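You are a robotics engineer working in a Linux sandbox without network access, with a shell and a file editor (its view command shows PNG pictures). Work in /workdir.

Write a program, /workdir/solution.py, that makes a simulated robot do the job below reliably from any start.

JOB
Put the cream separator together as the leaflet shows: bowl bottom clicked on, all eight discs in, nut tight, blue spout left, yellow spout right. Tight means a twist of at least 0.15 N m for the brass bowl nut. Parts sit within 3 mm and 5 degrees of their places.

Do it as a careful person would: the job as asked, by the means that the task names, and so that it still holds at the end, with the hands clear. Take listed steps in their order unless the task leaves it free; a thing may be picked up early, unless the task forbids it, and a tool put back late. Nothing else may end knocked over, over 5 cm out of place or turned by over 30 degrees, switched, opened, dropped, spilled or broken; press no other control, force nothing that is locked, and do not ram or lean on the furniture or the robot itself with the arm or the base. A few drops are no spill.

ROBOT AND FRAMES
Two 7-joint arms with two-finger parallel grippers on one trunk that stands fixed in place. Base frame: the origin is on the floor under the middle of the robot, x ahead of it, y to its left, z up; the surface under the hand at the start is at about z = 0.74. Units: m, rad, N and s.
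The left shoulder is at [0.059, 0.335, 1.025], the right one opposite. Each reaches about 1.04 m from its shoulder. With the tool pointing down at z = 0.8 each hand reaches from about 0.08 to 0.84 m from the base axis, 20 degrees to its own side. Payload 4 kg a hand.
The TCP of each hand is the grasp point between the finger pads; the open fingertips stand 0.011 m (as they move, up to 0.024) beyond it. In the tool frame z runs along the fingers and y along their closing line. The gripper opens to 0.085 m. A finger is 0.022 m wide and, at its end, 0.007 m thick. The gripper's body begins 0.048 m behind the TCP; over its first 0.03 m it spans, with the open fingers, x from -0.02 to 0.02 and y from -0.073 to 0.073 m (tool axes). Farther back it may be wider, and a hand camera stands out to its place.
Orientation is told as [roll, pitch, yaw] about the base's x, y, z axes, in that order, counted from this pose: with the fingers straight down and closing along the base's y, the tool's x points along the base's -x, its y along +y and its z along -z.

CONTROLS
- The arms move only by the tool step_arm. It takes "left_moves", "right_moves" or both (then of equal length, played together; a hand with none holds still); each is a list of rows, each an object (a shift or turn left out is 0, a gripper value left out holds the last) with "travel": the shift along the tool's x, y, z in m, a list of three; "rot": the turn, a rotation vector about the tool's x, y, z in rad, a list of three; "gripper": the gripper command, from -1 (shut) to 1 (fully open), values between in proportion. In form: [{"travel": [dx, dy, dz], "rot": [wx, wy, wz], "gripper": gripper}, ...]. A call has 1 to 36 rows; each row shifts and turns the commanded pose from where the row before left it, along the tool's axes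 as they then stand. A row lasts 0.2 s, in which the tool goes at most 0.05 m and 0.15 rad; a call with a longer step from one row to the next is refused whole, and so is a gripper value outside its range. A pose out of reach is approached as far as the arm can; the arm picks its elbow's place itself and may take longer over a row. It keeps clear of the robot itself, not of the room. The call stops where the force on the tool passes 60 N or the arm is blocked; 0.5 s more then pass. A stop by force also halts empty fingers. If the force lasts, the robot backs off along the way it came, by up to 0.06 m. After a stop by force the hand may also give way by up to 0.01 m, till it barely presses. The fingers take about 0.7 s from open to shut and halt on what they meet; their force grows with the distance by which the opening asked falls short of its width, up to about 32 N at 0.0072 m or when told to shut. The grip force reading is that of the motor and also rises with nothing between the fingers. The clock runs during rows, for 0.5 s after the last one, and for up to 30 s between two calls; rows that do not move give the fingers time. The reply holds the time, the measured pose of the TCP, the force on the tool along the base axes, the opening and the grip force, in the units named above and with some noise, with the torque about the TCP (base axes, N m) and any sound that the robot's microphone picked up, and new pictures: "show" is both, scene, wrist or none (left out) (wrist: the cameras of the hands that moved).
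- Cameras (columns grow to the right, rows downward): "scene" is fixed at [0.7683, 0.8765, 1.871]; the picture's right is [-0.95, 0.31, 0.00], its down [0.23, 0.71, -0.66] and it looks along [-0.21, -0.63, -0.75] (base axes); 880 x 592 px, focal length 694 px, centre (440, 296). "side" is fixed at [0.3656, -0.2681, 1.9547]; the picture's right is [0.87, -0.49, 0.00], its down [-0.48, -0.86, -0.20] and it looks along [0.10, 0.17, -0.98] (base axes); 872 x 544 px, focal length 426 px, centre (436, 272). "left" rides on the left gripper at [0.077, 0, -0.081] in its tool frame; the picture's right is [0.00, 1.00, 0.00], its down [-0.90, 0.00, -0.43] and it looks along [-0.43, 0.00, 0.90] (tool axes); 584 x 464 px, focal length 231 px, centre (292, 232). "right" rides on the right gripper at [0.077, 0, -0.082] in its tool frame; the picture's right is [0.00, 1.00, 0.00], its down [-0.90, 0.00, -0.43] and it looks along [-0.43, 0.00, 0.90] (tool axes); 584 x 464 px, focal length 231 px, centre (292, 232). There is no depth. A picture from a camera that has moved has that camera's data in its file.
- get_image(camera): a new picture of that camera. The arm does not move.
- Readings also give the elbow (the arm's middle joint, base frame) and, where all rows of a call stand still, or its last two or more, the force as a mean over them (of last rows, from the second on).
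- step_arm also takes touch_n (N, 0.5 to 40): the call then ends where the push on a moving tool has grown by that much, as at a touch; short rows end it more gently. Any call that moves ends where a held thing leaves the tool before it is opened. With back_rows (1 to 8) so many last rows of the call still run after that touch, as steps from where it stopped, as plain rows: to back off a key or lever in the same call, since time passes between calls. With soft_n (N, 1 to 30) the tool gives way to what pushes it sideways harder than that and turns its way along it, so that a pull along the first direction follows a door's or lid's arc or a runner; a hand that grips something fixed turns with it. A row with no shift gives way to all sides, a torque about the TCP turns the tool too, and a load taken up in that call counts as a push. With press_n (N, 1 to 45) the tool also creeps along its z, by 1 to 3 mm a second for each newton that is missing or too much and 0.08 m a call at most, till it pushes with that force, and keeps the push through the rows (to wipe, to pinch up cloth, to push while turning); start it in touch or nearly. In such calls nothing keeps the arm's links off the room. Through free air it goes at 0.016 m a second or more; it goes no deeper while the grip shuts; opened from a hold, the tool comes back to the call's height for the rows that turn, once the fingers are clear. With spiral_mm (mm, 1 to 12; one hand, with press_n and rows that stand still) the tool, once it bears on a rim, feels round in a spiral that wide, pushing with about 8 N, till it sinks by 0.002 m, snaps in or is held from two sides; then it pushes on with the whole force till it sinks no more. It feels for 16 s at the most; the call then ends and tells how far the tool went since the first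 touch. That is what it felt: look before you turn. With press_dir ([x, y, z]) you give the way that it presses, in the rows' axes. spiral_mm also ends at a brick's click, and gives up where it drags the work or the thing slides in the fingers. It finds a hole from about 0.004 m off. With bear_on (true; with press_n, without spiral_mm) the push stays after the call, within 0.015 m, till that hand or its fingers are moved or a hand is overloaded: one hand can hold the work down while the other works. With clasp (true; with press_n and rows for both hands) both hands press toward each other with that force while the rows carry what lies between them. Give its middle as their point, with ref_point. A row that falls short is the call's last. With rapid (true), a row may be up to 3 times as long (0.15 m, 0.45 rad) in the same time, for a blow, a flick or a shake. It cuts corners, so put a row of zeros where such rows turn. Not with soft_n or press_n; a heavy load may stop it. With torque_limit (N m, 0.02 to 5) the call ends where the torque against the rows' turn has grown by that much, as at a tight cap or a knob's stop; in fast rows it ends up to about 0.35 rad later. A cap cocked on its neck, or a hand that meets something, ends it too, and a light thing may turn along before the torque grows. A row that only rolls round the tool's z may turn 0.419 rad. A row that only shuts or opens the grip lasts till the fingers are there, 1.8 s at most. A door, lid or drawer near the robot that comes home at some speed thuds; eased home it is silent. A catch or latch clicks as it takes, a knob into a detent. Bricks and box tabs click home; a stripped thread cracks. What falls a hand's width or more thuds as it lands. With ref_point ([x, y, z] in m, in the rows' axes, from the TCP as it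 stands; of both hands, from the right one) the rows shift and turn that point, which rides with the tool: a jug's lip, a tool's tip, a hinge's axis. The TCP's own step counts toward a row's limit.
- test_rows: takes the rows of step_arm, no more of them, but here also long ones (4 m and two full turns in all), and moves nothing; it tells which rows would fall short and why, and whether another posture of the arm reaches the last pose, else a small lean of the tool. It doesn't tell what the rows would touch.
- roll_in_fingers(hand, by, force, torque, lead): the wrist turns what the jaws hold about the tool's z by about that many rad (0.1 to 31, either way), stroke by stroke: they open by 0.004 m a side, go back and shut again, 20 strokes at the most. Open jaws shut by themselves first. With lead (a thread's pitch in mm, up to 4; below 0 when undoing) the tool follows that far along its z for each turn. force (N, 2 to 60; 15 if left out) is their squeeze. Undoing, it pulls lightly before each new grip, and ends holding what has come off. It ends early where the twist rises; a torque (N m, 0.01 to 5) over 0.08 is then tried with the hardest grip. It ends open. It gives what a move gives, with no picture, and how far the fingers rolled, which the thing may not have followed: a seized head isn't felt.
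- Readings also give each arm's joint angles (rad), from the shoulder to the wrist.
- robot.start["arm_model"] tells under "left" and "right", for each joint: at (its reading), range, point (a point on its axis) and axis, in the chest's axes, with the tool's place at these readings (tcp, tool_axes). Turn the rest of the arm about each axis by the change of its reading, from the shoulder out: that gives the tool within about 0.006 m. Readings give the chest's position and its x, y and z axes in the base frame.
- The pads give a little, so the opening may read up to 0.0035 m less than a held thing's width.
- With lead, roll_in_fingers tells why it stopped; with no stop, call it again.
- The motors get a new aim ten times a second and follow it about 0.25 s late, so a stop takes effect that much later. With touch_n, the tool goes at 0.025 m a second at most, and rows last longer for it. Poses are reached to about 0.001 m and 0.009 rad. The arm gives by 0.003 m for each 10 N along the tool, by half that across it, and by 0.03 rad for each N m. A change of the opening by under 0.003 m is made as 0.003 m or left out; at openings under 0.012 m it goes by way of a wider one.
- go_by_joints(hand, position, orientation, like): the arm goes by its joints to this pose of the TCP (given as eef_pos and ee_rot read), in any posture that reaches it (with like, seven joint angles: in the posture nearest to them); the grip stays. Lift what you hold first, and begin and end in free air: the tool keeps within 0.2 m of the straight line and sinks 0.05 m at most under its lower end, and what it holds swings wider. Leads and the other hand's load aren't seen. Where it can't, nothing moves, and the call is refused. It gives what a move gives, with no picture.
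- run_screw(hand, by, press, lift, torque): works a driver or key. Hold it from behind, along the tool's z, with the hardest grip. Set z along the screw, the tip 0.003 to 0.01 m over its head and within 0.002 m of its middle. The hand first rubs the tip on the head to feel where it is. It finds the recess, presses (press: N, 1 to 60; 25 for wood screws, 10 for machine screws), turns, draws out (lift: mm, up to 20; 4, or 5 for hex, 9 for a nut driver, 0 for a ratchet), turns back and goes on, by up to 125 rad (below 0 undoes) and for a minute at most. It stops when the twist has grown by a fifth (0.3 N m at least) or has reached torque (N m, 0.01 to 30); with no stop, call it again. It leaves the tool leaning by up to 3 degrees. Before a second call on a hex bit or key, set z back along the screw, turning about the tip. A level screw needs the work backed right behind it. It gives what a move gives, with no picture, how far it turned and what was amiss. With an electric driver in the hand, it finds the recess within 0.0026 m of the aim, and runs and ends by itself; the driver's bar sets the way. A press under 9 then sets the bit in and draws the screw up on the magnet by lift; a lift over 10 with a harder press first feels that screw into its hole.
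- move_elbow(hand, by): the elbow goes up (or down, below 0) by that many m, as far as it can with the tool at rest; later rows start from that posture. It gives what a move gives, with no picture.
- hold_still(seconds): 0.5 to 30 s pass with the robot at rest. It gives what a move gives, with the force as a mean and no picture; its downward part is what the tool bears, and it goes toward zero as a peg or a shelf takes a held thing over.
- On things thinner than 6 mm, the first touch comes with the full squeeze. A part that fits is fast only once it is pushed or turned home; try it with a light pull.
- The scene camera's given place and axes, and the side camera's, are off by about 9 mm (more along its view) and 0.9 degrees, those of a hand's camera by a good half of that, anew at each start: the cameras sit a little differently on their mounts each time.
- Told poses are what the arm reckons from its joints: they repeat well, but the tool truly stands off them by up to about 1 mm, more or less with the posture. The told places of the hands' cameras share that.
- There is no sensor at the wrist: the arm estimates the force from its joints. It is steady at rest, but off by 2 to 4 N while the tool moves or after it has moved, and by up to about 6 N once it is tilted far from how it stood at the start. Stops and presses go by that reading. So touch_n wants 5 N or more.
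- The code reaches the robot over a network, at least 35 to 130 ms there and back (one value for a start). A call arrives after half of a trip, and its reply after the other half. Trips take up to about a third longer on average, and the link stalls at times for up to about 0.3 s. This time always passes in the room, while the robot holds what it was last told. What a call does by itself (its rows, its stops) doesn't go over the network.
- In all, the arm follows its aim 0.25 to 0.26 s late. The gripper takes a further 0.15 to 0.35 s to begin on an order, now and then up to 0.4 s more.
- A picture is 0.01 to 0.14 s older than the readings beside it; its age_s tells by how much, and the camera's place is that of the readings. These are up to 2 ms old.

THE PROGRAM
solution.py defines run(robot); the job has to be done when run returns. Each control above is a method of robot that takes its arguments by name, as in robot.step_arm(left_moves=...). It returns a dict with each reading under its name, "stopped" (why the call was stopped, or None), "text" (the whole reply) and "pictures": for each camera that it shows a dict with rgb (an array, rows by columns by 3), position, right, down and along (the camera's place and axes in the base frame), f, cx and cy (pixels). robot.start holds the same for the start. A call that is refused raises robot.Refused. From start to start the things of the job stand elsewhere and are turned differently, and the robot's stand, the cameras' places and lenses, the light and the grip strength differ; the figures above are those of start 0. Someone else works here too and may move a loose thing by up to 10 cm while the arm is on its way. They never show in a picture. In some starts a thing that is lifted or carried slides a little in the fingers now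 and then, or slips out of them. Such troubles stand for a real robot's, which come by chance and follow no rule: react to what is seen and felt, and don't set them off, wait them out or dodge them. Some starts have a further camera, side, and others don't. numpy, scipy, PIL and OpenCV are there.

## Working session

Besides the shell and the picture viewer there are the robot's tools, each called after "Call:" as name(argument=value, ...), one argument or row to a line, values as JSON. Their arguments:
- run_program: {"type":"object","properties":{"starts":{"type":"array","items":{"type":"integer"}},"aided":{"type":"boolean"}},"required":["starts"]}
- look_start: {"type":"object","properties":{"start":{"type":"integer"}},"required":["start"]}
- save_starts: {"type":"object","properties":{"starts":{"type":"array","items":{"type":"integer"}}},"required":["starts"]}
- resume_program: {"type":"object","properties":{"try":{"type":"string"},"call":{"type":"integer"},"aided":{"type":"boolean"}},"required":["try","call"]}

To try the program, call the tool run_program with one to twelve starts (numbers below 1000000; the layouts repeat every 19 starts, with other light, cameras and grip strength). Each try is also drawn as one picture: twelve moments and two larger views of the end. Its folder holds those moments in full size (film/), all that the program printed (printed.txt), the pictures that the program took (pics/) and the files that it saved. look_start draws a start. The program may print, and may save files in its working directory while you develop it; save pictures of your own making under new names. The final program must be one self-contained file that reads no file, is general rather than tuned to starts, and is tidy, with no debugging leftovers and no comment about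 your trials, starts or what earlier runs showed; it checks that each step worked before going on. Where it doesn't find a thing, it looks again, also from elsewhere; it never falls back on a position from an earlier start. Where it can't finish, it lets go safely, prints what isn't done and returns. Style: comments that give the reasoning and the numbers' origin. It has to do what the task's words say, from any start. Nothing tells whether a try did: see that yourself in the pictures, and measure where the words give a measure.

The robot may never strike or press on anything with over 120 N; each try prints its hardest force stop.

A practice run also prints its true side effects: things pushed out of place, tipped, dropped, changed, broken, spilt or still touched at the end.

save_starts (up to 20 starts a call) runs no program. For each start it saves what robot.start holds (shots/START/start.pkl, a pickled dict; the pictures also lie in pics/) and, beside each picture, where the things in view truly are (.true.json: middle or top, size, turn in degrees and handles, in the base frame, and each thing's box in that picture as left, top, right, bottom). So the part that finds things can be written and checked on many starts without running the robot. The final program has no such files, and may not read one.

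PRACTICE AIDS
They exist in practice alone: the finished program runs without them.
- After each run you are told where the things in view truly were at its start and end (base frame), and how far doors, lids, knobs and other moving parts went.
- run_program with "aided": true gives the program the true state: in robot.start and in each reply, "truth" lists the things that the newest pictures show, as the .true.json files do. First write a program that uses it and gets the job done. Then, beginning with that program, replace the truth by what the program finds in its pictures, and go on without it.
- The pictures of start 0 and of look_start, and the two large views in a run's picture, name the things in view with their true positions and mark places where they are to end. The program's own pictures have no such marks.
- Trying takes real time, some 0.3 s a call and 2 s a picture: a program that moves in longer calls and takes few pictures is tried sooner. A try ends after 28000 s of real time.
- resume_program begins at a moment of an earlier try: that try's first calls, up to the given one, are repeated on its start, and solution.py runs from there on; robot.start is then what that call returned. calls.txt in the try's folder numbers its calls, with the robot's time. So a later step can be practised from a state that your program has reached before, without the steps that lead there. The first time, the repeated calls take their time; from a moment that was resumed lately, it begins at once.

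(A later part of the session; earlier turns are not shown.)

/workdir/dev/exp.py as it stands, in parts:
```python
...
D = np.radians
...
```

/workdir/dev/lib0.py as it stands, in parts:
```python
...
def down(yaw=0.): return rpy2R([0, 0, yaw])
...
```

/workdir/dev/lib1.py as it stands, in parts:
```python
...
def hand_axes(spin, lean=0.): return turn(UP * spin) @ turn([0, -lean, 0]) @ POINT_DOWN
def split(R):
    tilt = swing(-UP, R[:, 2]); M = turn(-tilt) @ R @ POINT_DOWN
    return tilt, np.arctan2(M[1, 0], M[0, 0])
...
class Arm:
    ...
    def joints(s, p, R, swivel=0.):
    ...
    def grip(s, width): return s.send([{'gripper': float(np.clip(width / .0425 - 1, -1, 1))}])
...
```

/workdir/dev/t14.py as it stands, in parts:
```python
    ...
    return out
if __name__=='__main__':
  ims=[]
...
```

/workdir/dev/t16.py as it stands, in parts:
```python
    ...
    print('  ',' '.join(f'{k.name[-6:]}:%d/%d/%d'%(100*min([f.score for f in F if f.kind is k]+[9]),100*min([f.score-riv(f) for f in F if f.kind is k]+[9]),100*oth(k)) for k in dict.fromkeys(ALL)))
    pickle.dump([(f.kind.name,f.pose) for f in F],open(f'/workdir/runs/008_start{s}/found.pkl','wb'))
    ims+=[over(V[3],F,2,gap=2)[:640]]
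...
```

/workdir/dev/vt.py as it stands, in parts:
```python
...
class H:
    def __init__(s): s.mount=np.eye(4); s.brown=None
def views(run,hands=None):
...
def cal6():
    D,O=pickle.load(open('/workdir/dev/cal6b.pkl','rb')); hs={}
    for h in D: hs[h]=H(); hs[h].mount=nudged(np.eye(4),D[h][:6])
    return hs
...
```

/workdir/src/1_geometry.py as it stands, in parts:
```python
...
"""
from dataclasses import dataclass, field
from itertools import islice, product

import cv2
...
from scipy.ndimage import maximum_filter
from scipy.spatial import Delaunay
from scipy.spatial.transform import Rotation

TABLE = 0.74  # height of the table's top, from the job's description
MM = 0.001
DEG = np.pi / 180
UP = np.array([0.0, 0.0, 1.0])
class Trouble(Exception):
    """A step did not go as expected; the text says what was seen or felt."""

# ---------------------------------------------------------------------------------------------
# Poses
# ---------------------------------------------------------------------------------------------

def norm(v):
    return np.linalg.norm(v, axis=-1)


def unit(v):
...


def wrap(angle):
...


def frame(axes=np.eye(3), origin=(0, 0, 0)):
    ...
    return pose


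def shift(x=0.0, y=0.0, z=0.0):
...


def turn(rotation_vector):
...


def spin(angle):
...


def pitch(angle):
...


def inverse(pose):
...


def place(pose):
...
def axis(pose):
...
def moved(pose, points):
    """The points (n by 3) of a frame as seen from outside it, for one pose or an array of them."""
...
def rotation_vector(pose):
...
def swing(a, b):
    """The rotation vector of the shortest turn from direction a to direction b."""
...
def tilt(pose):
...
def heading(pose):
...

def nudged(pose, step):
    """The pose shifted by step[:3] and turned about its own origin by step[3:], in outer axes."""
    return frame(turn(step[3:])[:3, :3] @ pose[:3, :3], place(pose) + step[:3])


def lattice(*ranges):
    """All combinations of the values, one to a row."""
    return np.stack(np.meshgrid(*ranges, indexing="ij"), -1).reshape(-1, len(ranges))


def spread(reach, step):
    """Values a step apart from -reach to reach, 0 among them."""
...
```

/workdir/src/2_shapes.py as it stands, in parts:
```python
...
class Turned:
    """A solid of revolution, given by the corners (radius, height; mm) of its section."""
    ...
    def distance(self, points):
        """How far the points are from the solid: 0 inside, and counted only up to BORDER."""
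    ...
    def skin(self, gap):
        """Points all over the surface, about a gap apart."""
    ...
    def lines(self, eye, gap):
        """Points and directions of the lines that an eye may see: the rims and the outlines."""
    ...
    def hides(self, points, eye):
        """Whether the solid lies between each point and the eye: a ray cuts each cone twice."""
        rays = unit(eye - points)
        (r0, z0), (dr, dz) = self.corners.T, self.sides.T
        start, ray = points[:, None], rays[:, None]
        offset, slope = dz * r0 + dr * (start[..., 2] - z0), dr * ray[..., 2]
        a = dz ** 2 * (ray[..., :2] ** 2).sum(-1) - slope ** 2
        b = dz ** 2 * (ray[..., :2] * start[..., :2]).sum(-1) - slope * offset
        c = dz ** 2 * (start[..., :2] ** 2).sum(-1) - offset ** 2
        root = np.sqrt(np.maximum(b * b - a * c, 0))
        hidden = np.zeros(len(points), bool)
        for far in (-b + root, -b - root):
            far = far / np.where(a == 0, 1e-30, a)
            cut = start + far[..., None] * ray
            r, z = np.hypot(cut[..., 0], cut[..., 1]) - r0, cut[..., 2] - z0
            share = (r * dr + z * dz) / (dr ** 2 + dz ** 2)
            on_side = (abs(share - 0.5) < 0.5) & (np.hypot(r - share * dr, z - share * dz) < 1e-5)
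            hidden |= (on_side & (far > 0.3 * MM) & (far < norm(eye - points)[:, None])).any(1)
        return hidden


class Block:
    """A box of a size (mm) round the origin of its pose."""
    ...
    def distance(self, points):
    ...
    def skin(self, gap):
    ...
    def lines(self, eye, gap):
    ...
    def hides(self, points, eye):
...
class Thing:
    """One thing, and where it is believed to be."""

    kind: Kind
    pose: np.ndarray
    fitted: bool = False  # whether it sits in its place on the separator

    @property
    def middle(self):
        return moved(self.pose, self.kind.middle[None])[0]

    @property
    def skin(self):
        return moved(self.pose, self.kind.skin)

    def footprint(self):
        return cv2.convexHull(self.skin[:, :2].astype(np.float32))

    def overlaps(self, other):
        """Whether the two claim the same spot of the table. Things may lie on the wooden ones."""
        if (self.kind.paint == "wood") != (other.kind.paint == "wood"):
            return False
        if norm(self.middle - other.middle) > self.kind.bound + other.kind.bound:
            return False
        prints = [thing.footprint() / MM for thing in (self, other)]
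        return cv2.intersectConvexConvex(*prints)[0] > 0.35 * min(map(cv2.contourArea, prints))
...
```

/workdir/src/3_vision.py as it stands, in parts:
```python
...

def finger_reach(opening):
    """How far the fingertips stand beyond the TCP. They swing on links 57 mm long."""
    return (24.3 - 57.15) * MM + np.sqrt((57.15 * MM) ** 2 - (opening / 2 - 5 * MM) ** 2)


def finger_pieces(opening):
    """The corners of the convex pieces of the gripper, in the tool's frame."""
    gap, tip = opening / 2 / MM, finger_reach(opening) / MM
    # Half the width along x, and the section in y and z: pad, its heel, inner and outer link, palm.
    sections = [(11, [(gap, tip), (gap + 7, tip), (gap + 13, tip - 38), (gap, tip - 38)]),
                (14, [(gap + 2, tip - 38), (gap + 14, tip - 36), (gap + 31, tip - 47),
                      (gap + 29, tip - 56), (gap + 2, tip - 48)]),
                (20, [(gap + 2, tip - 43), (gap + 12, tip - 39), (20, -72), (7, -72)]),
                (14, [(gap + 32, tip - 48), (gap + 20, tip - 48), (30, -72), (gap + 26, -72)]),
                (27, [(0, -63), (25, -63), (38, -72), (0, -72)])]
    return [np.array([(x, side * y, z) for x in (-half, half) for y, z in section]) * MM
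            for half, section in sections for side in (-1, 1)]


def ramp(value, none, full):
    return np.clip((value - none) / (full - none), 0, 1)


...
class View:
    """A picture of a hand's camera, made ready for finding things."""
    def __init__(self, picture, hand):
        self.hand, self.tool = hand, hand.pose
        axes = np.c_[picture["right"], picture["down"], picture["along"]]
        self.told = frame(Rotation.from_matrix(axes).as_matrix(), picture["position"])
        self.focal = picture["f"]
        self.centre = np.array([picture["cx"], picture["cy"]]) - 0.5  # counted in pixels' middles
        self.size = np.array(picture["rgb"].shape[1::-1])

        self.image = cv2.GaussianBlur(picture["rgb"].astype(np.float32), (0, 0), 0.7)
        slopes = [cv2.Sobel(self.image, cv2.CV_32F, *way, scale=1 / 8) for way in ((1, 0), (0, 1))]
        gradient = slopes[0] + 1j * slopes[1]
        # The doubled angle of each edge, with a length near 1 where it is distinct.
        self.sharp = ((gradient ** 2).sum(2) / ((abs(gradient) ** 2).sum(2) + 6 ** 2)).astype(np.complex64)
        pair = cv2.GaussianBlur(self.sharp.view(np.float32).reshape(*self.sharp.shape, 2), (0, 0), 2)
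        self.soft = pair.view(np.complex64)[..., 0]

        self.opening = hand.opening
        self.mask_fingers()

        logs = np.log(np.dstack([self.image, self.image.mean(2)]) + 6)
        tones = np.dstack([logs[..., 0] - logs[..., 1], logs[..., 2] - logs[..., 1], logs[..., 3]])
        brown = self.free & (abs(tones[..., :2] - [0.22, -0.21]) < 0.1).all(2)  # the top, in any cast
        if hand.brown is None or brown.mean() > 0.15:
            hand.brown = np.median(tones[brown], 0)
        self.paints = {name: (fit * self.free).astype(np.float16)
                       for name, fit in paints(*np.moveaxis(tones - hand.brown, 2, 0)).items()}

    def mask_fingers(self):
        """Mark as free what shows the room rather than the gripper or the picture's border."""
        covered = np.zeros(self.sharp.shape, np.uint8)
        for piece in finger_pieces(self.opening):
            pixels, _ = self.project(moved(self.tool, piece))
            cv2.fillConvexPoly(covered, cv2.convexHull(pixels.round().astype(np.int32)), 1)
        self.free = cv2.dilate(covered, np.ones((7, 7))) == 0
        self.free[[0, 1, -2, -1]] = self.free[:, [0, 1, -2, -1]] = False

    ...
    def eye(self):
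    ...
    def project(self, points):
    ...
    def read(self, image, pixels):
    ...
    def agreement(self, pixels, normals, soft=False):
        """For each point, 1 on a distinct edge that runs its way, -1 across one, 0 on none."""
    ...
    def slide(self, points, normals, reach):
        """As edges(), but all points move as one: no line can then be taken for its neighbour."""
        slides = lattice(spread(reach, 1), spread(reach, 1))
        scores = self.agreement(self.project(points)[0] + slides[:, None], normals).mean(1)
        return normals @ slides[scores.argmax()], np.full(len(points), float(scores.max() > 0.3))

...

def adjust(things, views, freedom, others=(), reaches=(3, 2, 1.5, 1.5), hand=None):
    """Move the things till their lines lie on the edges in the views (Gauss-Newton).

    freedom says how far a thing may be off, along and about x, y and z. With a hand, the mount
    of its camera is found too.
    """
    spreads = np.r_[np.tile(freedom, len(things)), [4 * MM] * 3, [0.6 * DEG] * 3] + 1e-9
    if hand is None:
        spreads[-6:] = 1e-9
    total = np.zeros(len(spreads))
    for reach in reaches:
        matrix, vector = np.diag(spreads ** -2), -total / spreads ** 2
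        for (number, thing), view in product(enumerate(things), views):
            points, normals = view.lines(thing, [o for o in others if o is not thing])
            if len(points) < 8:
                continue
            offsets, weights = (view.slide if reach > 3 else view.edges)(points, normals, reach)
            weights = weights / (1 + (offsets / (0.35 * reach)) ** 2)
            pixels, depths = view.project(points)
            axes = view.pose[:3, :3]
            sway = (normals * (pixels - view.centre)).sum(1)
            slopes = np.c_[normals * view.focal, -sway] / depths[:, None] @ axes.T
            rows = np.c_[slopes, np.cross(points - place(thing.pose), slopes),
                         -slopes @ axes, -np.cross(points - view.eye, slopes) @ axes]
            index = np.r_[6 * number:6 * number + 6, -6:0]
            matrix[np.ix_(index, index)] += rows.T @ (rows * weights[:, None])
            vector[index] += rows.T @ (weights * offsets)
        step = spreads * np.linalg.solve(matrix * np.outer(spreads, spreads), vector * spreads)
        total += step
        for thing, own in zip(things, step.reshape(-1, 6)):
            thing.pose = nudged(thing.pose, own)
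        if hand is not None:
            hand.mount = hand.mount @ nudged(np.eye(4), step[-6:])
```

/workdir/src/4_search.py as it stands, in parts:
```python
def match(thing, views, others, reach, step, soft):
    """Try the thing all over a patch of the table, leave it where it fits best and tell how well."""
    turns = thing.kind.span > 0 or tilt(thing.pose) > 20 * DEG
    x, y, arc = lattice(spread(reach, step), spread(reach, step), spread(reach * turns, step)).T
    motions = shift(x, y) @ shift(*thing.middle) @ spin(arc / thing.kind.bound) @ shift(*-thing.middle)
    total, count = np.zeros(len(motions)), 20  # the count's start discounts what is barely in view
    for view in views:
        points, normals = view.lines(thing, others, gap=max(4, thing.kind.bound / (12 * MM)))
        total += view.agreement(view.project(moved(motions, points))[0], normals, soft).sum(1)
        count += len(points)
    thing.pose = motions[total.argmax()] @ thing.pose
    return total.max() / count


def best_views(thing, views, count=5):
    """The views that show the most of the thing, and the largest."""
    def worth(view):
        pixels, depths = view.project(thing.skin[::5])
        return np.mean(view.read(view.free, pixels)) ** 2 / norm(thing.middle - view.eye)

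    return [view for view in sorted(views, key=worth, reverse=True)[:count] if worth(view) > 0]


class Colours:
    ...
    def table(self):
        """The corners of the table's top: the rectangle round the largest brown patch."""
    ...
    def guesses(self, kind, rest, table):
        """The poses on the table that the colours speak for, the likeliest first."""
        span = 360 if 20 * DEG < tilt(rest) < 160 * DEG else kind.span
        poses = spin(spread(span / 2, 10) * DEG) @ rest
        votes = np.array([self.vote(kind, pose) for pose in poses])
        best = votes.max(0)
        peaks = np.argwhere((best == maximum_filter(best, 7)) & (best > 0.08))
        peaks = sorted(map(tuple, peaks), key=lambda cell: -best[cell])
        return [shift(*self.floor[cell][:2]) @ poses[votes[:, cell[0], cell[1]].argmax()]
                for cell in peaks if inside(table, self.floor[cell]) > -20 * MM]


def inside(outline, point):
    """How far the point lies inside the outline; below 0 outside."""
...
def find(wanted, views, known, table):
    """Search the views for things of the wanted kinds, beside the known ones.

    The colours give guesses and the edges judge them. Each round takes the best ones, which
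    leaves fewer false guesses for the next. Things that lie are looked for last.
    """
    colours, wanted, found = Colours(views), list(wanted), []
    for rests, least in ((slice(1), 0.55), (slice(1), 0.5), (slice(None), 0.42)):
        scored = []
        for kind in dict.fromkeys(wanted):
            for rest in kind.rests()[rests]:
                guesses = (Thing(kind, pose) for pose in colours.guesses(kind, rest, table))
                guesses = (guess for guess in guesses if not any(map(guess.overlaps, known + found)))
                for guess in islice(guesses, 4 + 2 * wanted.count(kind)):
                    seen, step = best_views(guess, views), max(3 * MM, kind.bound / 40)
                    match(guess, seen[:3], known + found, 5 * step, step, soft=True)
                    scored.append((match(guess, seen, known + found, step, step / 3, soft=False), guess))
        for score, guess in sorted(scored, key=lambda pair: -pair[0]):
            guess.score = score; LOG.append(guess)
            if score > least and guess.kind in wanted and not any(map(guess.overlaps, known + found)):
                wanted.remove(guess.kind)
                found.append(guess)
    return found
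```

```bash
cd /workdir && python3 - <<'E'
import sys; sys.path.insert(0,'dev')
from lib1 import *
class G: state={f'{s}_{k}':[0,0,0] for s in('left','right') for k in('eef_pos','ee_rot')}
for s,y in(('left',.52),('right',-.52)): print(Arm(G,s).joints(np.array([.33,y,1.1]),hand_axes(np.pi)).round(2))
E
python3 - <<'E'
p='/workdir/src/3_vision.py'; s=open(p).read()
old=s[s.index('def finger_pieces'):s.index('def ramp')]
new='''def finger_pieces(opening):
    """The convex pieces of the gripper: half their width along x, and their section in y and z."""
    gap, tip = opening / 2 / MM, finger_reach(opening) / MM
    pad = [(gap, tip), (gap + 7, tip), (gap + 13, tip - 38), (gap, tip - 38)]
    heel = [(gap + 2, tip - 38), (gap + 14, tip - 36), (gap + 31, tip - 47), (gap + 29, tip - 56),
            (gap + 2, tip - 48)]
    inner_link = [(gap + 2, tip - 43), (gap + 12, tip - 39), (20, -72), (7, -72)]
    outer_link = [(gap + 32, tip - 48), (gap + 20, tip - 48), (30, -72), (gap + 26, -72)]
    palm = [(0, -60), (25, -60), (38, -72), (0, -72)]
    return [(half * MM, np.array(section) * [side * MM, MM]) for side in (-1, 1) for half, section
            in ((11, pad), (14, heel), (20, inner_link), (14, outer_link), (27, palm))]


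'''
s=s.replace(old,new)
s=s.replace('''        for piece in finger_pieces(self.opening):
            pixels, _ = self.project(moved(self.tool, piece))
''','''        for half, section in finger_pieces(self.opening):
            corners = np.array([(x, y, z) for x in (-half, half) for y, z in section])
            pixels, _ = self.project(moved(self.tool, corners))
''')
s=s.replace("(fit * self.free).astype","fit.astype")
s=s.replace('''        self.hand, self.tool = hand, hand.pose
''','')
s=s.replace('''        self.focal = picture["f"]
''','''        if hand.camera is None:
            hand.camera = inverse(hand.pose) @ self.told
        self.hand, self.tool, self.opening = hand, self.told @ inverse(hand.camera), hand.opening
        self.focal = picture["f"]
''').replace("        self.opening = hand.opening\n","")
s=s.replace('''        scores = self.agreement(self.project(points)[0] + slides[:, None], normals).mean(1)
        return normals @ slides[scores.argmax()], np.full(len(points), float(scores.max() > 0.3))''','''        scores = self.agreement(self.project(points)[0] + slides[:, None], normals).sum(1)
        distinct = scores.max() > 0.35 * (len(points) + FEW)
        return normals @ slides[scores.argmax()], np.full(len(points), float(distinct))''')
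s=s.replace('''def finger_reach''','''FEW = 20  # points added to each count, which discounts the fit of what is barely in view


def finger_reach''',1)
s=s.replace("reaches=(3, 2, 1.5, 1.5), hand=None):","reaches=(3, 2, 1.5, 1.5), about=None, hand=None):")
s=s.replace('''    freedom says how far a thing may be off, along and about x, y and z. With a hand, the mount
    of its camera is found too.''','''    freedom says how far a thing may be off, along and about the x, y and z of the frame "about";
    without one, those of the base, at the thing's middle. reaches tell for each round how many
    pixels away an edge is sought. With a hand, the mount of its camera is found too.''')
s=s.replace('''    for reach in reaches:
        matrix''','''    pivots = [frame(origin=thing.middle) if about is None else about for thing in things]
    for reach in reaches:
        matrix''')
s=s.replace('''            axes = view.pose[:3, :3]
''','''            axes, pivot = view.pose[:3, :3], pivots[number]
''')
s=s.replace("rows = np.c_[slopes, np.cross(points - place(thing.pose), slopes),","rows = np.c_[slopes @ pivot[:3, :3], np.cross(points - place(pivot), slopes) @ pivot[:3, :3],")
s=s.replace('''        for thing, own in zip(things, step.reshape(-1, 6)):
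            thing.pose = nudged(thing.pose, own)
        if hand is not None:
            hand.mount = hand.mount @ nudged(np.eye(4), step[-6:])''','''        for thing, pivot, own in zip(things, pivots, step.reshape(-1, 6)):
            thing.pose = pivot @ motion(own) @ inverse(pivot) @ thing.pose
        if hand is not None:
            hand.mount = hand.mount @ motion(step[-6:])''')
open(p,'w').write(s)

p='/workdir/src/1_geometry.py'; s=open(p).read()
old=s[s.index('def nudged'):s.index('def lattice')]
s=s.replace(old,'''def motion(step):
    """The pose for a shift (three numbers) and a rotation vector (three more)."""
    return frame(origin=step[..., :3]) @ turn(step[..., 3:])


''')
s=s.replace("from dataclasses import dataclass, field\n","from dataclasses import dataclass\nfrom functools import lru_cache\n").replace("from scipy.spatial import Delaunay\n","")
open(p,'w').write(s)

p='/workdir/src/4_search.py'; s=open(p).read()
old=s[s.index('def match'):s.index('def best_views')]
new='''def match(thing, views, others, motions=np.eye(4)[None], soft=False):
    """Try the thing in each of the motions, leave it where it fits best, and tell how well.

    The fit is about 0.7 for a thing where it is, and under 0.4 where it is not.
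    """
    total, count = np.zeros(len(motions)), FEW
    for view in views:
        points, normals = view.lines(thing, others, gap=max(4, thing.kind.bound / (12 * MM)))
        total += view.agreement(view.project(moved(motions, points))[0], normals, soft).sum(1)
        count += len(points)
    thing.pose = motions[total.argmax()] @ thing.pose
    return total.max() / count


def slides(thing, reach, step):
    """Motions over the table, with turns where they show."""
    x, y, arc = lattice(spread(reach, step), spread(reach, step), spread(reach * thing.aimed, step)).T
    return shift(x, y) @ shift(*thing.middle) @ spin(arc / thing.kind.bound) @ shift(*-thing.middle)


def settle(thing, views, others):
    """Fit the thing flat on the table, or propped on something where several views show that."""
    spin_freedom = 5 * DEG * thing.aimed
    adjust([thing], views, [3 * MM, 3 * MM, 0, 0, 0, spin_freedom], others)
    if len(views) > 1:
        free, rest = Thing(thing.kind, thing.pose), [other for other in others if other is not thing]
        adjust([free], views, [3 * MM, 3 * MM, 5 * MM, 8 * DEG, 8 * DEG, spin_freedom], rest, (3, 3, 2, 1.5))
        better = match(free, views, rest) > match(thing, views, rest) + 0.03
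        if thing.propped or (better and (free.skin - thing.skin)[:, 2].max() > 3.5 * MM):
            thing.pose, thing.propped = free.pose, True


'''
s=s.replace(old,new)
s=s.replace("match(guess, seen[:3], known + found, 5 * step, step, soft=True)","match(guess, seen[:3], known + found, slides(guess, 5 * step, step), soft=True)")
s=s.replace("match(guess, seen, known + found, step, step / 3, soft=False)","match(guess, seen, known + found, slides(guess, step, step / 3))")
s=s.replace("            guess.score = score; LOG.append(guess)\n","")
s=s.replace("def match(","# ---------------------------------------------------------------------------------------------\n# Finding\n# ---------------------------------------------------------------------------------------------\n\ndef match(",1)
open(p,'w').write(s)

p='/workdir/src/2_shapes.py'; s=open(p).read()
s=s.replace('''on the separator

''','''on the separator
    propped: bool = False  # whether it leans on something rather than rests on the table

    @property
    def lies(self):
        return 20 * DEG < tilt(self.pose) < 160 * DEG

    @property
    def aimed(self):
        """Whether a turn about the vertical changes how it looks."""
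        return self.kind.span > 0 or self.lies

''',1)
s=s.replace('''        rays = unit(eye - points)
        near = norm(np.cross(self.middle - points, rays))''','''        rays = unit(eye - points)
        near = norm(np.cross(self.middle - points, rays))''')
open(p,'w').write(s)
p='/workdir/src/4_search.py'; s=open(p).read()
s=s.replace("span = 360 if 20 * DEG < tilt(rest) < 160 * DEG else kind.span","span = 360 if Thing(kind, rest).lies else kind.span")
open(p,'w').write(s)
p='/workdir/dev/vt.py'; s=open(p).read()
s=s.replace("s.brown=None","s.brown=s.camera=None").replace("nudged(np.eye(4),D[h][:6])","motion(D[h][:6])")
open(p,'w').write(s)
E
cat > src/5_arms.py <<'E'
# ---------------------------------------------------------------------------------------------
# Arms
# ---------------------------------------------------------------------------------------------

DOWN = np.diag([1.0, -1.0, -1.0, 1.0])  # the tool with its fingers down and its camera ahead
TOLD_ZERO = np.diag([-1.0, 1.0, -1.0])  # the tool's axes at roll, pitch and yaw 0
UPPER_ARM, FOREARM, WRIST_TO_TCP = 0.4208, 0.3143, 0.3095  # from the robot's arm model


def posture(origin, facing, lean=0.0):
    """A tool pose whose camera stands out toward the bearing "facing"; a lean puts it on top."""
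    return frame(origin=origin) @ spin(facing) @ pitch(-lean) @ DOWN


def lean_and_facing(pose):
    lean = swing(-UP, axis(pose))
    return lean, heading(turn(-lean) @ pose)


def raised(pose, height):
    return shift(z=height) @ pose


def rows_between(poses):
    return [{"travel": place(step).tolist(), "rot": rotation_vector(step).tolist()}
            for step in inverse(poses[:-1]) @ poses[1:]]


@lru_cache(None)
def hand_skin(opening):
    """Points over the hand up to the wrist, less the room that each needs: fingertips need none."""
    points = [(x, *(corner + share * side)) for half, section in finger_pieces(opening)
              for corner, side in zip(section, np.roll(section, -1, 0) - section)
              for share in np.arange(0, 1, 1 / np.ceil(norm(side) / (7 * MM)))
              for x in np.linspace(-half, half, 4)]
    body = Turned([(0, 0), (47, 0), (47, 290), (0, 290)], shift(z=-362 * MM))
    camera = Block((80, 56, 95), shift(72 * MM, 0, -112 * MM))
    points = np.vstack([points] + [moved(solid.pose, solid.skin(20 * MM)) for solid in (body, camera)])
    return points, 7 * MM * ramp(points[:, 2], -30 * MM, -72 * MM)


class Hand:
    """One arm with its gripper and camera. All moves start from the measured pose."""

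    def __init__(self, robot, readings, side):
        self.robot, self.readings, self.side = robot, readings, side
        self.sign = 1 if side == "left" else -1
        self.shoulder = np.array([0.06, 0.332 * self.sign, 1.0248])
        self.home = posture((0.33, 0.52 * self.sign, 1.10), 0.0)  # clear of the other arm's work
        self.camera = self.brown = None  # the camera's told place on the tool; its table colour
        self.mount = np.eye(4)  # how the camera truly sits, from its told place
        self.load = self.grip = None  # the thing in the fingers, and how they have it
        self.heard = ""

    def reading(self, name):
        return np.array(self.readings[f"{self.side}_{name}"])

    @property
    def pose(self):
        axes = Rotation.from_euler("xyz", self.reading("ee_rot")).as_matrix() @ TOLD_ZERO
        return frame(axes, self.reading("eef_pos"))

    @property
    def opening(self):
        return float(self.reading("opening"))

    def wrist(self, poses):
        """Where the wrist is, from the shoulder."""
        return place(poses) - WRIST_TO_TCP * axis(poses) - self.shoulder

    def bearing(self, pose):
        return np.arctan2(*self.wrist(pose)[1::-1])

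    def strain(self, poses):
        """How awkward each pose is for the arm with its elbow up: 0 at ease, infinite past a limit."""
        wrist = self.wrist(poses)
        stretch, outward = norm(wrist)[..., None], unit(wrist)
        along = (UPPER_ARM ** 2 - FOREARM ** 2 + stretch ** 2) / (2 * stretch)
        upward = unit(UP - outward * outward[..., 2:])
        elbow = along * outward + np.sqrt(np.maximum(UPPER_ARM ** 2 - along ** 2, 0)) * upward
        bend = np.arccos(np.clip((unit(wrist - elbow) * axis(poses)).sum(-1), -1, 1))
        facing = np.arctan2(poses[..., 1, 0] + poses[..., 0, 1], poses[..., 0, 0] - poses[..., 1, 1])
        twist = wrap(facing - np.arctan2(wrist[..., 1], wrist[..., 0]))
        # The joints allow a stretch of 0.243 to 0.735 m, a bend of 2.04 and a twist of 3.05 rad.
        shares = np.array([ramp(stretch[..., 0], 0.66, 0.722), ramp(stretch[..., 0], 0.34, 0.255),
                           ramp(bend, 1.7, 2.0), ramp(abs(twist), 0.5, 2.7),
                           ramp(norm((wrist + self.shoulder)[..., :2]), 0.36, 0.2)])
        return np.where(shares.max(0) < 1, (shares ** 2).sum(0), np.inf)

    def path(self, goals, step=0.04, start=None):
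        """The poses, a row apart, from the start through the goals; the last joint isn't overwound."""
        twist = -self.sign * self.reading("joint angles")[6] if start is None else 0.0
        poses = [self.pose if start is None else start]
        lean, facing = lean_and_facing(poses[0])
        facing = self.bearing(poses[0]) + twist + wrap(facing - self.bearing(poses[0]) - twist)
        for goal in goals:
            new_lean, new_facing = lean_and_facing(goal)
            spun = wrap(new_facing - facing)
            if abs(spun) > 0.3:
                spun = self.bearing(goal) + wrap(new_facing - self.bearing(goal)) - facing
            origin, travel = place(poses[-1]), place(goal) - place(poses[-1])
            count = int(max(norm(travel) / step, (norm(new_lean - lean) + abs(spun)) / 0.14)) + 1
            shares = np.arange(1, count + 1)[:, None] / count
            poses += list(frame(origin=origin + shares * travel) @ turn(lean + shares * (new_lean - lean))
                          @ spin(facing + shares[:, 0] * spun) @ DOWN)
            lean, facing = new_lean, facing + spun
        return np.array(poses)

    def note(self, reply):
        """Take in a reply, and give the reason for its stop."""
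        self.readings.update(reply)
        self.heard += " ".join(line for line in reply["text"].split("\n") if line.startswith("heard"))
        if self.load is not None:
            self.load.pose = self.pose @ inverse(self.grip.pose)
        return reply["stopped"] or ""

    def step(self, rows, **options):
        stop = self.note(self.robot.step_arm(**{self.side + "_moves": rows}, **options))
        if "left the tool" in stop or (stop and not options):
            raise Trouble(stop)
        return stop

    def glide(self, *goals, step=0.04, **options):
        """Go through the goals; with touch_n, tell whether something was met on the way."""
        rows, poses = [], self.path(goals, step)
        for row, pose in zip(rows_between(poses), poses[1:]):
            # The arm lags and would cut corners without a still row at each.
            rows += [row, {}] if any(np.allclose(pose, goal) for goal in goals[:-1]) else [row]
        for first in range(0, len(rows), 36):
            stop = self.step(rows[first:first + 36], **options)
            if "as was asked" in stop:
                return True
            if stop:
                raise Trouble(stop)
        if norm(place(self.pose) - place(goals[-1])) > 8 * MM:
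            raise Trouble(f"the {self.side} arm fell short")
        return False

    def hit(self, goal):
        """Go to a near goal and take out what the arm's scatter leaves."""
        for _ in range(3):
            self.glide(goal, step=0.02)
            error = inverse(goal) @ self.pose
            if norm(place(error)) < 0.3 * MM and norm(rotation_vector(error)) < 0.3 * DEG:
                break

    def can_follow(self, goals):
        poses = self.path(goals)
        poses = poses[np.unique(np.linspace(0, len(poses) - 1, 37).round().astype(int))]
        try:
            return "fall short" not in self.robot.test_rows(**{self.side + "_moves": rows_between(poses)})["text"]
        except self.robot.Refused:
            return False

    def set_jaws(self, opening):
        if abs(opening - self.opening) > 2 * MM or not opening:
            self.step([{"gripper": float(np.clip(opening / 0.0425 - 1, -1, 1))}])

    def unfold(self):
        """Go home by the joints, into the posture with the elbow up that strain() reckons with."""
        angles = np.array([-0.61, -0.24, 0.0, 1.81, 0.0, 1.57, 0.61]) * ([self.sign, 1] * 4)[:7]
        self.note(self.robot.go_by_joints(hand=self.side, position=place(self.home).tolist(),
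                                          orientation=[0.0, 0.0, np.pi], like=angles.tolist()))

    def look(self):
        return View(self.robot.get_image(camera=self.side)["pictures"][self.side], self)


E
```

```text
[-0.61  0.04 -0.    1.65  0.    1.46  0.61]
[-0.61  0.04 -0.    1.65  0.    1.46  0.61]
```

```bash
cd /workdir && python3 - <<'E'
p='src/5_arms.py'; s=open(p).read()
s=s.replace("angles = np.array([-0.61, -0.24, 0.0, 1.81, 0.0, 1.57, 0.61]) * ([self.sign, 1] * 4)[:7]","angles = [-0.61, 0.04, 0.0, 1.65, 0.0, 1.46, 0.61]").replace("like=angles.tolist()","like=angles")
open(p,'w').write(s)
E
cat > src/6_plans.py <<'E'
# ---------------------------------------------------------------------------------------------
# Grips and seats
# ---------------------------------------------------------------------------------------------

@dataclass(eq=False)
class Grip:
    pose: np.ndarray  # of the tool, in the part's frame
    width: float  # of what lies between the pads
    gap: float  # the opening for coming and going
    cost: float = 0.0


def grips(width, gap, height, leans, radius=0, depth=0, inset=0, climb=0):
    """The grips on one place of a part, best lean first (mm and degrees).

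    The pads close across the axis, or on a wall at the radius. They meet the part at the height,
    and their ends reach past that by the depth. Where a leaning pad's lower corner would hit
    something, the pad touches nearer to that corner by the inset, or higher by up to the climb.
    """
    return [Grip(posture(np.array([0, side, height + climb * np.sin(lean * DEG)]) * MM, 0.0, way * lean * DEG)
                 @ shift(way * inset * (lean > 0) * MM, 0, depth * MM - finger_reach(width * MM)),
                 width * MM, gap * MM, 0.3 * rank + (way < 0) * (lean / 45) ** 2)  # camera best on top
            for rank, lean in enumerate(leans) for way in ((1, -1) if lean else (1,))
            for side in sorted({radius, -radius})]


def turned_round(choices):
    """The grips all round a part whose turn matters, so that one grip means one turn."""
    return [replace(grip, pose=spin(angle * DEG) @ grip.pose) for grip in choices for angle in range(0, 360, 20)]


GRIPS = {
    BOTTOM: grips(16, 34, 58, (0, 25, 50, 60, 70, 80, 90, 108), depth=9),
    # The ring's seat is so near the tube that an upright finger's linkage would hit the tube.
    RING: grips(5, 14, 1.5, (45, 55, 35), radius=34.5, inset=11),
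    DISC: grips(25.6, 40, 22.5, (0, 9, 15), climb=3),
    TOP_DISC: grips(26, 40, 25, (0, 12, 25), climb=5),
    HOOD: grips(34, 48, 80, (0, 12, 25), climb=2),
    NUT: grips(29.4, 43, 1.5, (0, 15, 30), inset=6, climb=5),
    BLUE: turned_round(grips(3, 20, 84, (0, 15, 30), radius=56.5, depth=8)),
    YELLOW: turned_round(grips(3, 20, 24, (0, 15, 30), radius=56.5, depth=8)),
    CHAMBER: grips(3, 20, 32, (0, 15, 30), radius=56.5, depth=8),
    FLOAT: grips(15.6, 30, 12.5, (0, 15, 30), inset=6, climb=5),
    TANK: grips(2, 20, 55, (0, 15, 30), radius=68.5, depth=10),
    PLUG: grips(21.6, 36, 70.5, (0, 15, 30, 45, 60, 85), depth=7),
}


@dataclass
class Step:
    """A step of the leaflet. Heights are those of the part's foot over the table, in mm."""

    kind: Kind
    host: Kind  # the part whose middle it is aimed at
    seat: float  # where it ends
    stop: float  # where the way down in the fingers ends
    facing: float = 0.0  # degrees from ahead to the left, for a spout


STEPS = [
    Step(BOTTOM, BASE, 67, 68),  # it rests on its catch till it is pressed
    Step(RING, BOTTOM, 75, 77.5),  # the outer finger meets the bowl's rim
    # The discs stack 6 mm apart. Under 86 mm the tube's end would meet the palm.
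    *[Step(DISC, BOTTOM, 77 + 6 * number, max(77 + 6 * number, 86)) for number in range(8)],
    Step(TOP_DISC, BOTTOM, 125, 125),
    Step(HOOD, BOTTOM, 80.5, 80.5),
    Step(NUT, BOTTOM, 169, 176.5),  # it rests on the start of the thread
    Step(BLUE, NUT, 60, 60, facing=90),
    Step(YELLOW, BLUE, 146, 146, facing=-90),
    Step(CHAMBER, YELLOW, 172, 172),
    Step(FLOAT, CHAMBER, 184.5, 184.5),
    Step(TANK, CHAMBER, 206, 206),
    Step(PLUG, TANK, 215, 215),
]


# ---------------------------------------------------------------------------------------------
# Planning
# ---------------------------------------------------------------------------------------------

FAR = 20 * MM  # room beyond this makes no difference
LIFT = 35 * MM  # of the straight way up from a grip


def room_among(things, points, needs=0.0):
    """The least room that the points have from the things, beyond what each needs."""
    needs = np.broadcast_to(needs, points.shape[:-1]).ravel()
    points, least = points.reshape(-1, 3), FAR
    points, needs = points[points[:, 2] < TABLE + 0.33], needs[points[:, 2] < TABLE + 0.33]
    for thing in things:
        near = ((points - thing.middle) ** 2).sum(1) < (thing.kind.bound + 1.5 * FAR) ** 2
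        if near.any():
            least = min(least, (thing.distance(points[near]) - needs[near]).min())
    return least


class Scene:
    """What is known of the table and the things on it, and the ways between them."""

    def __init__(self, table, things):
        self.table, self.things = table, things
        self.refused = []  # (hand, tool pose) where an arm was blocked or fell short

    def but(self, thing):
        return [other for other in self.things if other is not thing]

    def fitted(self):
        return [thing for thing in self.things if thing.fitted]

    def top(self):
        """The height of the separator as far as it is built."""
        return max(thing.skin[:, 2].max() for thing in self.fitted())

    def seat(self, step, height):
        host = next(thing for thing in self.fitted() if thing.kind is step.host)
        return shift(*place(host.pose)[:2], TABLE + height * MM) @ spin(step.facing * DEG)

    def room(self, tools, opening, load=None, grip=None):
        """The least room of the hand and its load at the tool poses, from the things and the wall."""
        points, needs = hand_skin(round(opening, 3))
        if grip is not None:
            carried = moved(inverse(grip.pose), load.kind.skin[::1 + len(load.kind.skin) // 500])
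            points, needs = np.vstack([points, carried]), np.r_[needs, np.zeros(len(carried))]
        points = moved(tools, points)
        wall = self.table[:, 0].max() + FAR - points[..., 0].max()  # one may stand behind the table
        return min(wall, room_among(self.but(load), points, needs))

    def strain(self, hand, tools):
        """The arm's strain, and more near the poses that it has refused."""
        strain = hand.strain(tools)
        for other, pose in self.refused:
            if other is hand:
                unlike = norm((tools - pose)[..., :3, :3].reshape(*strain.shape, 9)) \
                    + norm(place(tools) - place(pose)) / 0.25
                strain = strain + 4 * ramp(unlike, 0.9, 0.0)
        return strain

    def route(self, hand, start, goal, opening, load=None, grip=None):
        """The corners of the lowest way with good room: up, across and down. None if there is none."""
        heights = np.array([0, 20, 45, 75, 110, 150, 200, 260]) * MM

        def climbs(pose):
            """The heights over the pose that the hand gets to, and the room that it has there."""
            steps = np.arange(0, heights[-1] + MM, 15 * MM)
            free = [self.room(raised(pose, step), opening, load, grip) for step in steps]
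            least = min(free[0], 4 * MM) - MM
            return [height for height in heights if np.isfinite(hand.strain(raised(pose, height)))
                    and min(free[:int(height / (15 * MM)) + 1]) > max(least, 0) or not height]

        ways = [[raised(start, up), raised(goal, over)]
                for up, over in sorted(product(climbs(start), climbs(goal)), key=sum)]
        # An arm that is stretched far gains height by drawing in; one near its shoulder goes round it.
        ways += [[first, frame(last[:3, :3], middle), last] for first, last in ways
                 for middle in [hand.shoulder + WRIST_TO_TCP * axis(last)
                                + 0.5 * unit(hand.wrist(first) + hand.wrist(last))]]
        rooms = []
        for way in ways:
            poses = hand.path(way[1:], 0.025, start=way[0])
            if np.isfinite(hand.strain(poses[1:])).all():
                rooms.append((self.room(poses, opening, load, grip), -len(rooms), way))
                if rooms[-1][0] > 14 * MM:
                    break
        if not rooms or max(rooms)[0] < 3 * MM:
            return None
        corners = [start, *max(rooms)[2], goal]
        return [pose for before, pose in zip(corners, corners[1:]) if not np.allclose(before, pose)] or [goal]

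    def viewpoints(self, hand, thing, like, distance):
        """Poses from which the camera has the thing clear of the fingers, nearest to "like" first."""
        sight = np.array([-np.sin(18 * DEG), 0, np.cos(18 * DEG)])  # the fingertips begin at 35 degrees
        facings, leans, extras = lattice(np.arange(12) * 30 * DEG, np.array([-15, 0, 15, 30]) * DEG, [0, 0.06, 0.12]).T
        turned = posture(thing.middle, facings + lean_and_facing(like)[1], leans)
        tools = np.vstack([turned, [frame(like[:3, :3], thing.middle)]])
        extras = np.r_[extras, 0]
        tools = tools @ frame(origin=-place(hand.camera) - np.outer(distance + extras, sight))
        costs = self.strain(hand, tools) + 10 * extras + norm((tools - like)[:, :3, :3].reshape(-1, 9))
        top = thing.skin[thing.skin[:, 2] >= thing.middle[2]][::5]
        for index in np.argsort(costs)[:np.isfinite(costs).sum()]:
            if self.room(tools[index], hand.opening) > 12 * MM:
                eye = place(tools[index] @ hand.camera)
                hidden = np.any([other.hides(top, eye) for other in self.but(thing) if not thing.fitted], 0)
                if np.mean(hidden) < 0.25:
                    yield tools[index]

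    def free_spots(self, thing, count):
        """Roomy places on the table, apart from each other, that both arms may get to."""
        spots = lattice(np.arange(0.3, 0.75, 0.02), np.arange(-0.4, 0.41, 0.02), [TABLE])
        radius = norm(thing.kind.skin[:, :2]).max() if not thing.lies else thing.kind.bound
        outlines = [other.footprint() for other in self.but(thing)]
        rooms = np.array([min(inside(self.table, spot), *(-inside(outline, spot) for outline in outlines))
                          for spot in spots]) - radius
        merits = np.where(rooms > 10 * MM, np.minimum(rooms, 0.05) - 0.08 * norm(spots - (0.45, 0, TABLE)), -np.inf)
        chosen = []
        while len(chosen) < count and np.isfinite(merits.max()):
            chosen.append(spots[merits.argmax()])
            merits[norm(spots - chosen[-1]) < 0.08] = -np.inf
        return chosen


@dataclass
class Leg:
    """One pick and place: the tool's poses at both ends, and how far it rises over the second."""

    cost: float
    hand: Hand
    grip: Grip
    start: np.ndarray
    end: np.ndarray
    hover: float
    final: bool  # whether it ends in the seat rather than on the table


class Planner:
    """Weighs the ways to get one thing into its seat."""

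    def __init__(self, scene, thing, step):
        self.scene, self.thing, self.step = scene, thing, step
        self.seat = scene.seat(step, step.stop)
        self.hover = scene.top() + 12 * MM - place(self.seat)[2]
        self.known = {}

    def best_turn(self, hand, grip, pose):
        """The cost and tool pose of the best turn of the grip about the thing at this pose."""
        key = hand, grip, pose.tobytes()
        if key not in self.known:
            self.known[key] = min(self.turns(hand, grip, pose), key=lambda pair: pair[0])
        return self.known[key]

    def turns(self, hand, grip, pose):
        yield np.inf, None
        there, seated = Thing(self.thing.kind, pose), pose is self.seat
        if seated and there.kind is NUT and tilt(grip.pose @ DOWN) > 10 * DEG:
            return  # the wrist has to turn it about its axis
        angles = np.arange(0, 360, 360 if there.kind.span else 180 if there.lies else 15) * DEG
        tools = pose @ spin(angles) @ grip.pose
        strains = self.scene.strain(hand, tools) / 2 \
            + self.scene.strain(hand, raised(tools, self.hover if seated else LIFT)) / 2
        points, needs = hand_skin(round(grip.gap, 3))
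        best = np.inf
        for index in np.argsort(strains):
            if strains[index] >= best:
                break
            own = moved(tools[index], points)
            if (own[:, 2] - needs).min() < TABLE + 0.5 * MM or room_among([there], own, needs) <= 0:
                continue
            heights = np.array([4, 20, 50] if seated else [0, 15, 35]) * MM
            room = self.scene.room(raised(tools[index], heights), grip.gap, self.thing)
            if room > 0.7 * MM:
                cost = strains[index] + (1 if seated else 3) * ramp(room, 12 * MM, 0) ** 2
                best = min(best, cost)
                yield cost, tools[index]

    def legs(self, choices, start, goal):
        """The legs from one pose of the thing to another, cheapest first. No start: it is held."""
        found = []
        for hand, grip in choices:
            cost, first = (0.0, hand.pose) if start is None else self.best_turn(hand, grip, start)
            if np.isfinite(cost):
                more, last = self.best_turn(hand, grip, goal)
                if np.isfinite(more):
                    final = goal is self.seat
                    found.append(Leg(cost + more + grip.cost, hand, grip, first, last,
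                                     self.hover if final else LIFT, final))
        return sorted(found, key=lambda leg: leg.cost)

    def stops(self):
        """Poses on the table where the thing may wait for another grip."""
        kind = self.thing.kind
        rests = [rest for rest in kind.rests() if tilt(rest) < DEG or (self.thing.lies and Thing(kind, rest).lies)]
        return [shift(*spot[:2]) @ spin(angle * DEG) @ rest
                for spot in self.scene.free_spots(self.thing, 3 if kind.span else 6) for rest in rests
                for angle in range(0, 360, 120 if kind.span else 45 if tilt(rest) > DEG else 360)]

    def options(self, hands, holder=None):
        """The next legs that lead to the seat, the best first."""
        every = list(product(hands, GRIPS[self.thing.kind]))
        choices, start = (every, self.thing.pose) if holder is None else ([(holder, holder.grip)], None)
        direct = self.legs(choices, start, self.seat)
        easy = [leg for leg in direct if leg.cost < 3.5]
        yield from easy[:6]
        others = direct[len(easy):][:4]
        onward = [choice for choice in every if np.isfinite(self.best_turn(*choice, self.seat)[0])]
        for stop in self.stops():
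            for leg in self.legs(choices, start, stop)[:2]:
                for second in self.legs(onward, stop, self.seat)[:1]:
                    others.append(replace(leg, cost=leg.cost + second.cost + 1))
        yield from sorted(others, key=lambda leg: leg.cost)[:12]


E
sed -i 's/^from dataclasses import dataclass$/from dataclasses import dataclass, replace/' src/1_geometry.py
cd dev && cat > pt.py <<'E'
import sys,pickle,glob,time,numpy as np
for f in sorted(glob.glob('/workdir/src/[1-6]_*.py')): exec(compile(open(f).read(),f,'exec'))
np.set_printoptions(precision=3,suppress=True,linewidth=200)
K={k.name:k for k in list(globals().values()) if isinstance(k,Kind)}
def desc(p): l,f=lean_and_facing(p); return '(%.2f,%.2f,%.2f f%d l%d)'%(*place(p),f/DEG,norm(l)/DEG)
def dry(name,things,table,verbose=True):
    hands=[Hand(None,{},s) for s in('left','right')]
    for h in hands: h.camera=shift(.077,0,-.081)
    sc=Scene(table,things); next(t for t in things if t.kind is BASE).fitted=True; out=[]; T0=time.time()
    for st in STEPS:
        b=place(sc.fitted()[0].pose)
        th=min((t for t in things if t.kind is st.kind and not t.fitted),key=lambda t:norm(t.middle-b)); line=''
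        for k in range(4):
            t0=time.time(); P=Planner(sc,th,st)
            for n,leg in enumerate(P.options(hands)):
                g=replace(leg.grip,pose=inverse(th.pose)@leg.start)
                r=sc.route(leg.hand,raised(leg.start,LIFT),raised(leg.end,leg.hover),leg.grip.width,th,g)
                if r: break
            else: line+=' NONE'; break
            line+=' %s%d c%.1f%s'%(leg.hand.side[0],tilt(leg.grip.pose@DOWN)/DEG,leg.cost,'!'*n)+(' %s>%s r%d %.1fs'%(desc(leg.start),desc(leg.end),len(r),time.time()-t0) if verbose else '')
            if leg.final: break
            th.pose=leg.end@inverse(leg.grip.pose); line+=' via'+str(th.middle[:2].round(2))+('lying' if th.lies else '')
        th.pose=sc.seat(st,st.seat); th.fitted=True
        out.append(st.kind.name[-6:]+':'+line)
    print(name,'%.0fs'%(time.time()-T0),('\n' if verbose else ' | ').join(out if verbose else [o for o in out if 'l0 c0' not in o and 'r0 c0' not in o]))
if __name__=='__main__':
    for s in eval(sys.argv[1]):
        F=[Thing(K[n],p) for n,p in pickle.load(open(f'/workdir/runs/008_start{s}/found.pkl','rb'))]
        b=place(next(t for t in F if t.kind is BASE).pose)
        dry(s-19,F,np.float32([[-.23,-.63],[.43,-.63],[.43,.63],[-.23,.63]]+b[:2]),len(sys.argv)>2)
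E
python3 pt.py 19, v
```

```text
0 6s bottom: r59 c3.1 (0.74,-0.00,0.77 f75 l48)>(0.64,-0.14,0.87 f-75 l59) r2 0.2s
r ring: NONE
disc: r0 c0.2 (0.54,-0.04,0.79 f15 l0)>(0.64,-0.13,0.87 f0 l0) r3 0.3s
disc: r0 c0.2 (0.44,-0.05,0.79 f15 l0)>(0.64,-0.13,0.87 f0 l0) r2 0.2s
disc: r0 c0.1 (0.54,0.10,0.79 f15 l0)>(0.64,-0.13,0.88 f0 l0) r2 0.2s
disc: r0 c0.0 (0.45,0.14,0.79 f45 l0)>(0.64,-0.13,0.88 f0 l0) r2 0.2s
disc: r8 c0.4 (0.52,0.23,0.79 f45 l9)>(0.63,-0.13,0.89 f0 l9) r3 0.1s
disc: r0 c0.1 (0.43,0.23,0.79 f45 l0)>(0.64,-0.13,0.89 f0 l0) r2 0.1s
disc: l15 c0.8 (0.61,0.34,0.79 f0 l15)>(0.63,-0.13,0.90 f-45 l15) r3 0.1s
disc: l15 c0.8 (0.49,0.37,0.79 f0 l15)>(0.63,-0.13,0.91 f-45 l15) r2 0.1s
p disc: l24 c0.6 (0.76,0.17,0.79 f0 l25)>(0.63,-0.12,0.91 f-30 l25) r2 0.1s
hood: r24 c0.6 (0.64,0.14,0.84 f45 l25)>(0.63,-0.13,0.92 f0 l25) r2 0.1s
nut: r0 c0.3 (0.63,0.05,0.76 f15 l0)>(0.64,-0.13,0.94 f0 l0) r2 0.1s
 spout: r0 c0.2 (0.43,-0.31,0.84 f29 l0)>(0.59,-0.09,0.90 f49 l0) r2 0.7s
 spout: r0 c0.0 (0.52,-0.62,0.78 f6 l0)>(0.61,-0.18,0.93 f-29 l0) r2 0.3s
hamber: r15 c0.3 (0.78,-0.37,0.79 f-14 l14)>(0.63,-0.19,0.96 f0 l15) r2 0.3s
float: r29 c1.3! (0.76,-0.13,0.78 f89 l29)>(0.63,-0.13,0.96 f0 l29) r3 1.0s
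tank: r0 c0.0 (0.63,-0.60,0.81 f-45 l0)>(0.62,-0.20,1.02 f-15 l0) r2 0.2s
plug: r15 c0.3 (0.68,-0.31,0.83 f0 l15)>(0.63,-0.13,1.04 f0 l15) r3 0.3s
```

```bash
cd /workdir/dev && cat > t19.py <<'E'
from pt import *
b=Thing(BOTTOM,shift(0,0,.807)); 
for g in GRIPS[RING]:
    pts,needs=hand_skin(round(g.gap,3)); r=[]
    for z in (77.5,81.5,90,110,130):
        P=moved(shift(z=.74+z*MM)@g.pose,pts); d=b.distance(P)-needs; r.append((round(d.min()*1000,1),(pts[d.argmin()]*1000).round().tolist()))
    P=moved(g.pose,pts); print(tilt(g.pose@DOWN)/DEG,g.cost,(P[:,2]-needs).min().round(4),r)
E
python3 t19.py | head -4
```

```text
45.00000000000001 0.0 0.0015 [(np.float64(0.0), [-11.0, -14.0, 24.0]), (np.float64(0.0), [-11.0, -14.0, 24.0]), (np.float64(4.4), [-11.0, -14.0, 24.0]), (np.float64(5.0), [14.0, -27.0, -15.0]), (np.float64(5.0), [14.0, -27.0, -15.0])]
45.00000000000001 0.0 0.0015 [(np.float64(0.0), [-11.0, 14.0, 24.0]), (np.float64(0.0), [-11.0, 14.0, 24.0]), (np.float64(4.4), [-11.0, 14.0, 24.0]), (np.float64(5.0), [14.0, 27.0, -15.0]), (np.float64(5.0), [14.0, 27.0, -15.0])]
45.00000000000001 1.0 -0.0129 [(np.float64(0.0), [11.0, -14.0, 24.0]), (np.float64(0.0), [11.0, -14.0, 24.0]), (np.float64(4.4), [11.0, -14.0, 24.0]), (np.float64(5.0), [-14.0, -27.0, -15.0]), (np.float64(5.0), [-14.0, -27.0, -15.0])]
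45.00000000000001 1.0 -0.0129 [(np.float64(0.0), [11.0, 14.0, 24.0]), (np.float64(0.0), [11.0, 14.0, 24.0]), (np.float64(4.4), [11.0, 14.0, 24.0]), (np.float64(5.0), [-14.0, 27.0, -15.0]), (np.float64(5.0), [-14.0, 27.0, -15.0])]
```

```bash
cd /workdir && python3 - <<'E'
p='src/6_plans.py'; s=open(p).read()
s=s.replace("RING: grips(5, 14,","RING: grips(5, 12,")
s=s.replace("room = self.scene.room(raised(tools[index], heights), grip.gap, self.thing)","opening = grip.width + 4 * MM if seated else grip.gap\n            room = self.scene.room(raised(tools[index], heights), opening, self.thing)")
open(p,'w').write(s)
E
cd dev && python3 pt.py 'range(19,29)' | cut -c1-1100
```

```text
0 6s bottom: r59 c3.1 | r ring: l45 c0.7 | disc: r8 c0.6 | disc: l15 c1.0 | disc: l15 c1.0 | p disc: l24 c0.8 | hood: r24 c0.8 | hamber: r15 c0.3 | float: r29 c1.3! | plug: r15 c0.3
1 7s bottom: r70 c1.6 | r ring: r45 c0.7 | disc: l8 c0.7 | p disc: r12 c0.5 | hood: l12 c0.7 | plug: l59 c1.3!
2 5s bottom: NONE | r ring: l45 c0.7 | disc: l15 c0.8 | disc: l15 c0.8 | disc: l15 c0.8 | p disc: l12 c0.6 | hood: l24 c0.8 | hamber: r29 c0.6 | float: r29 c1.4 | plug: r15 c0.3
3 7s bottom: l80 c4.9 | r ring: l45 c0.7 | disc: l8 c0.5 | p disc: l12 c0.5 | hood: l12 c0.5 | float: r29 c0.6 | tank: r29 c0.6 | plug: r45 c0.9
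4 9s r ring: l45 c0.7 | plug: l59 c2.1!
5 8s bottom: r108 c5.8 via[ 0.56 -0.34]lying r80 c1.6 | r ring: l45 c0.7 | disc: l8 c0.5 | disc: l8 c0.5 | disc: l8 c0.5 | p disc: l12 c0.5 | hood: l12 c0.5 | hamber: r15 c0.3 | float: r15 c0.4 | plug: r15 c0.3
6 7s r ring: l45 c0.8 | disc: l8 c0.5
7 12s bottom: l70 c3.7 | r ring: l45 c0.7 | hamber: r15 c0.3
8 7s bottom: l89 c2.2 | r ring: r45 c0.7 | plug: r45 c1.0!
9 6s bottom: r80 c2.1 | r ring: l45 c0.7 | disc: r8 c0.5 | disc: l8 c0.5 | disc: l8 c0.5 | p disc: l12 c0.5 | hood: l12 c0.5 | nut: r0 c1.5 | plug: l15 c0.5
```

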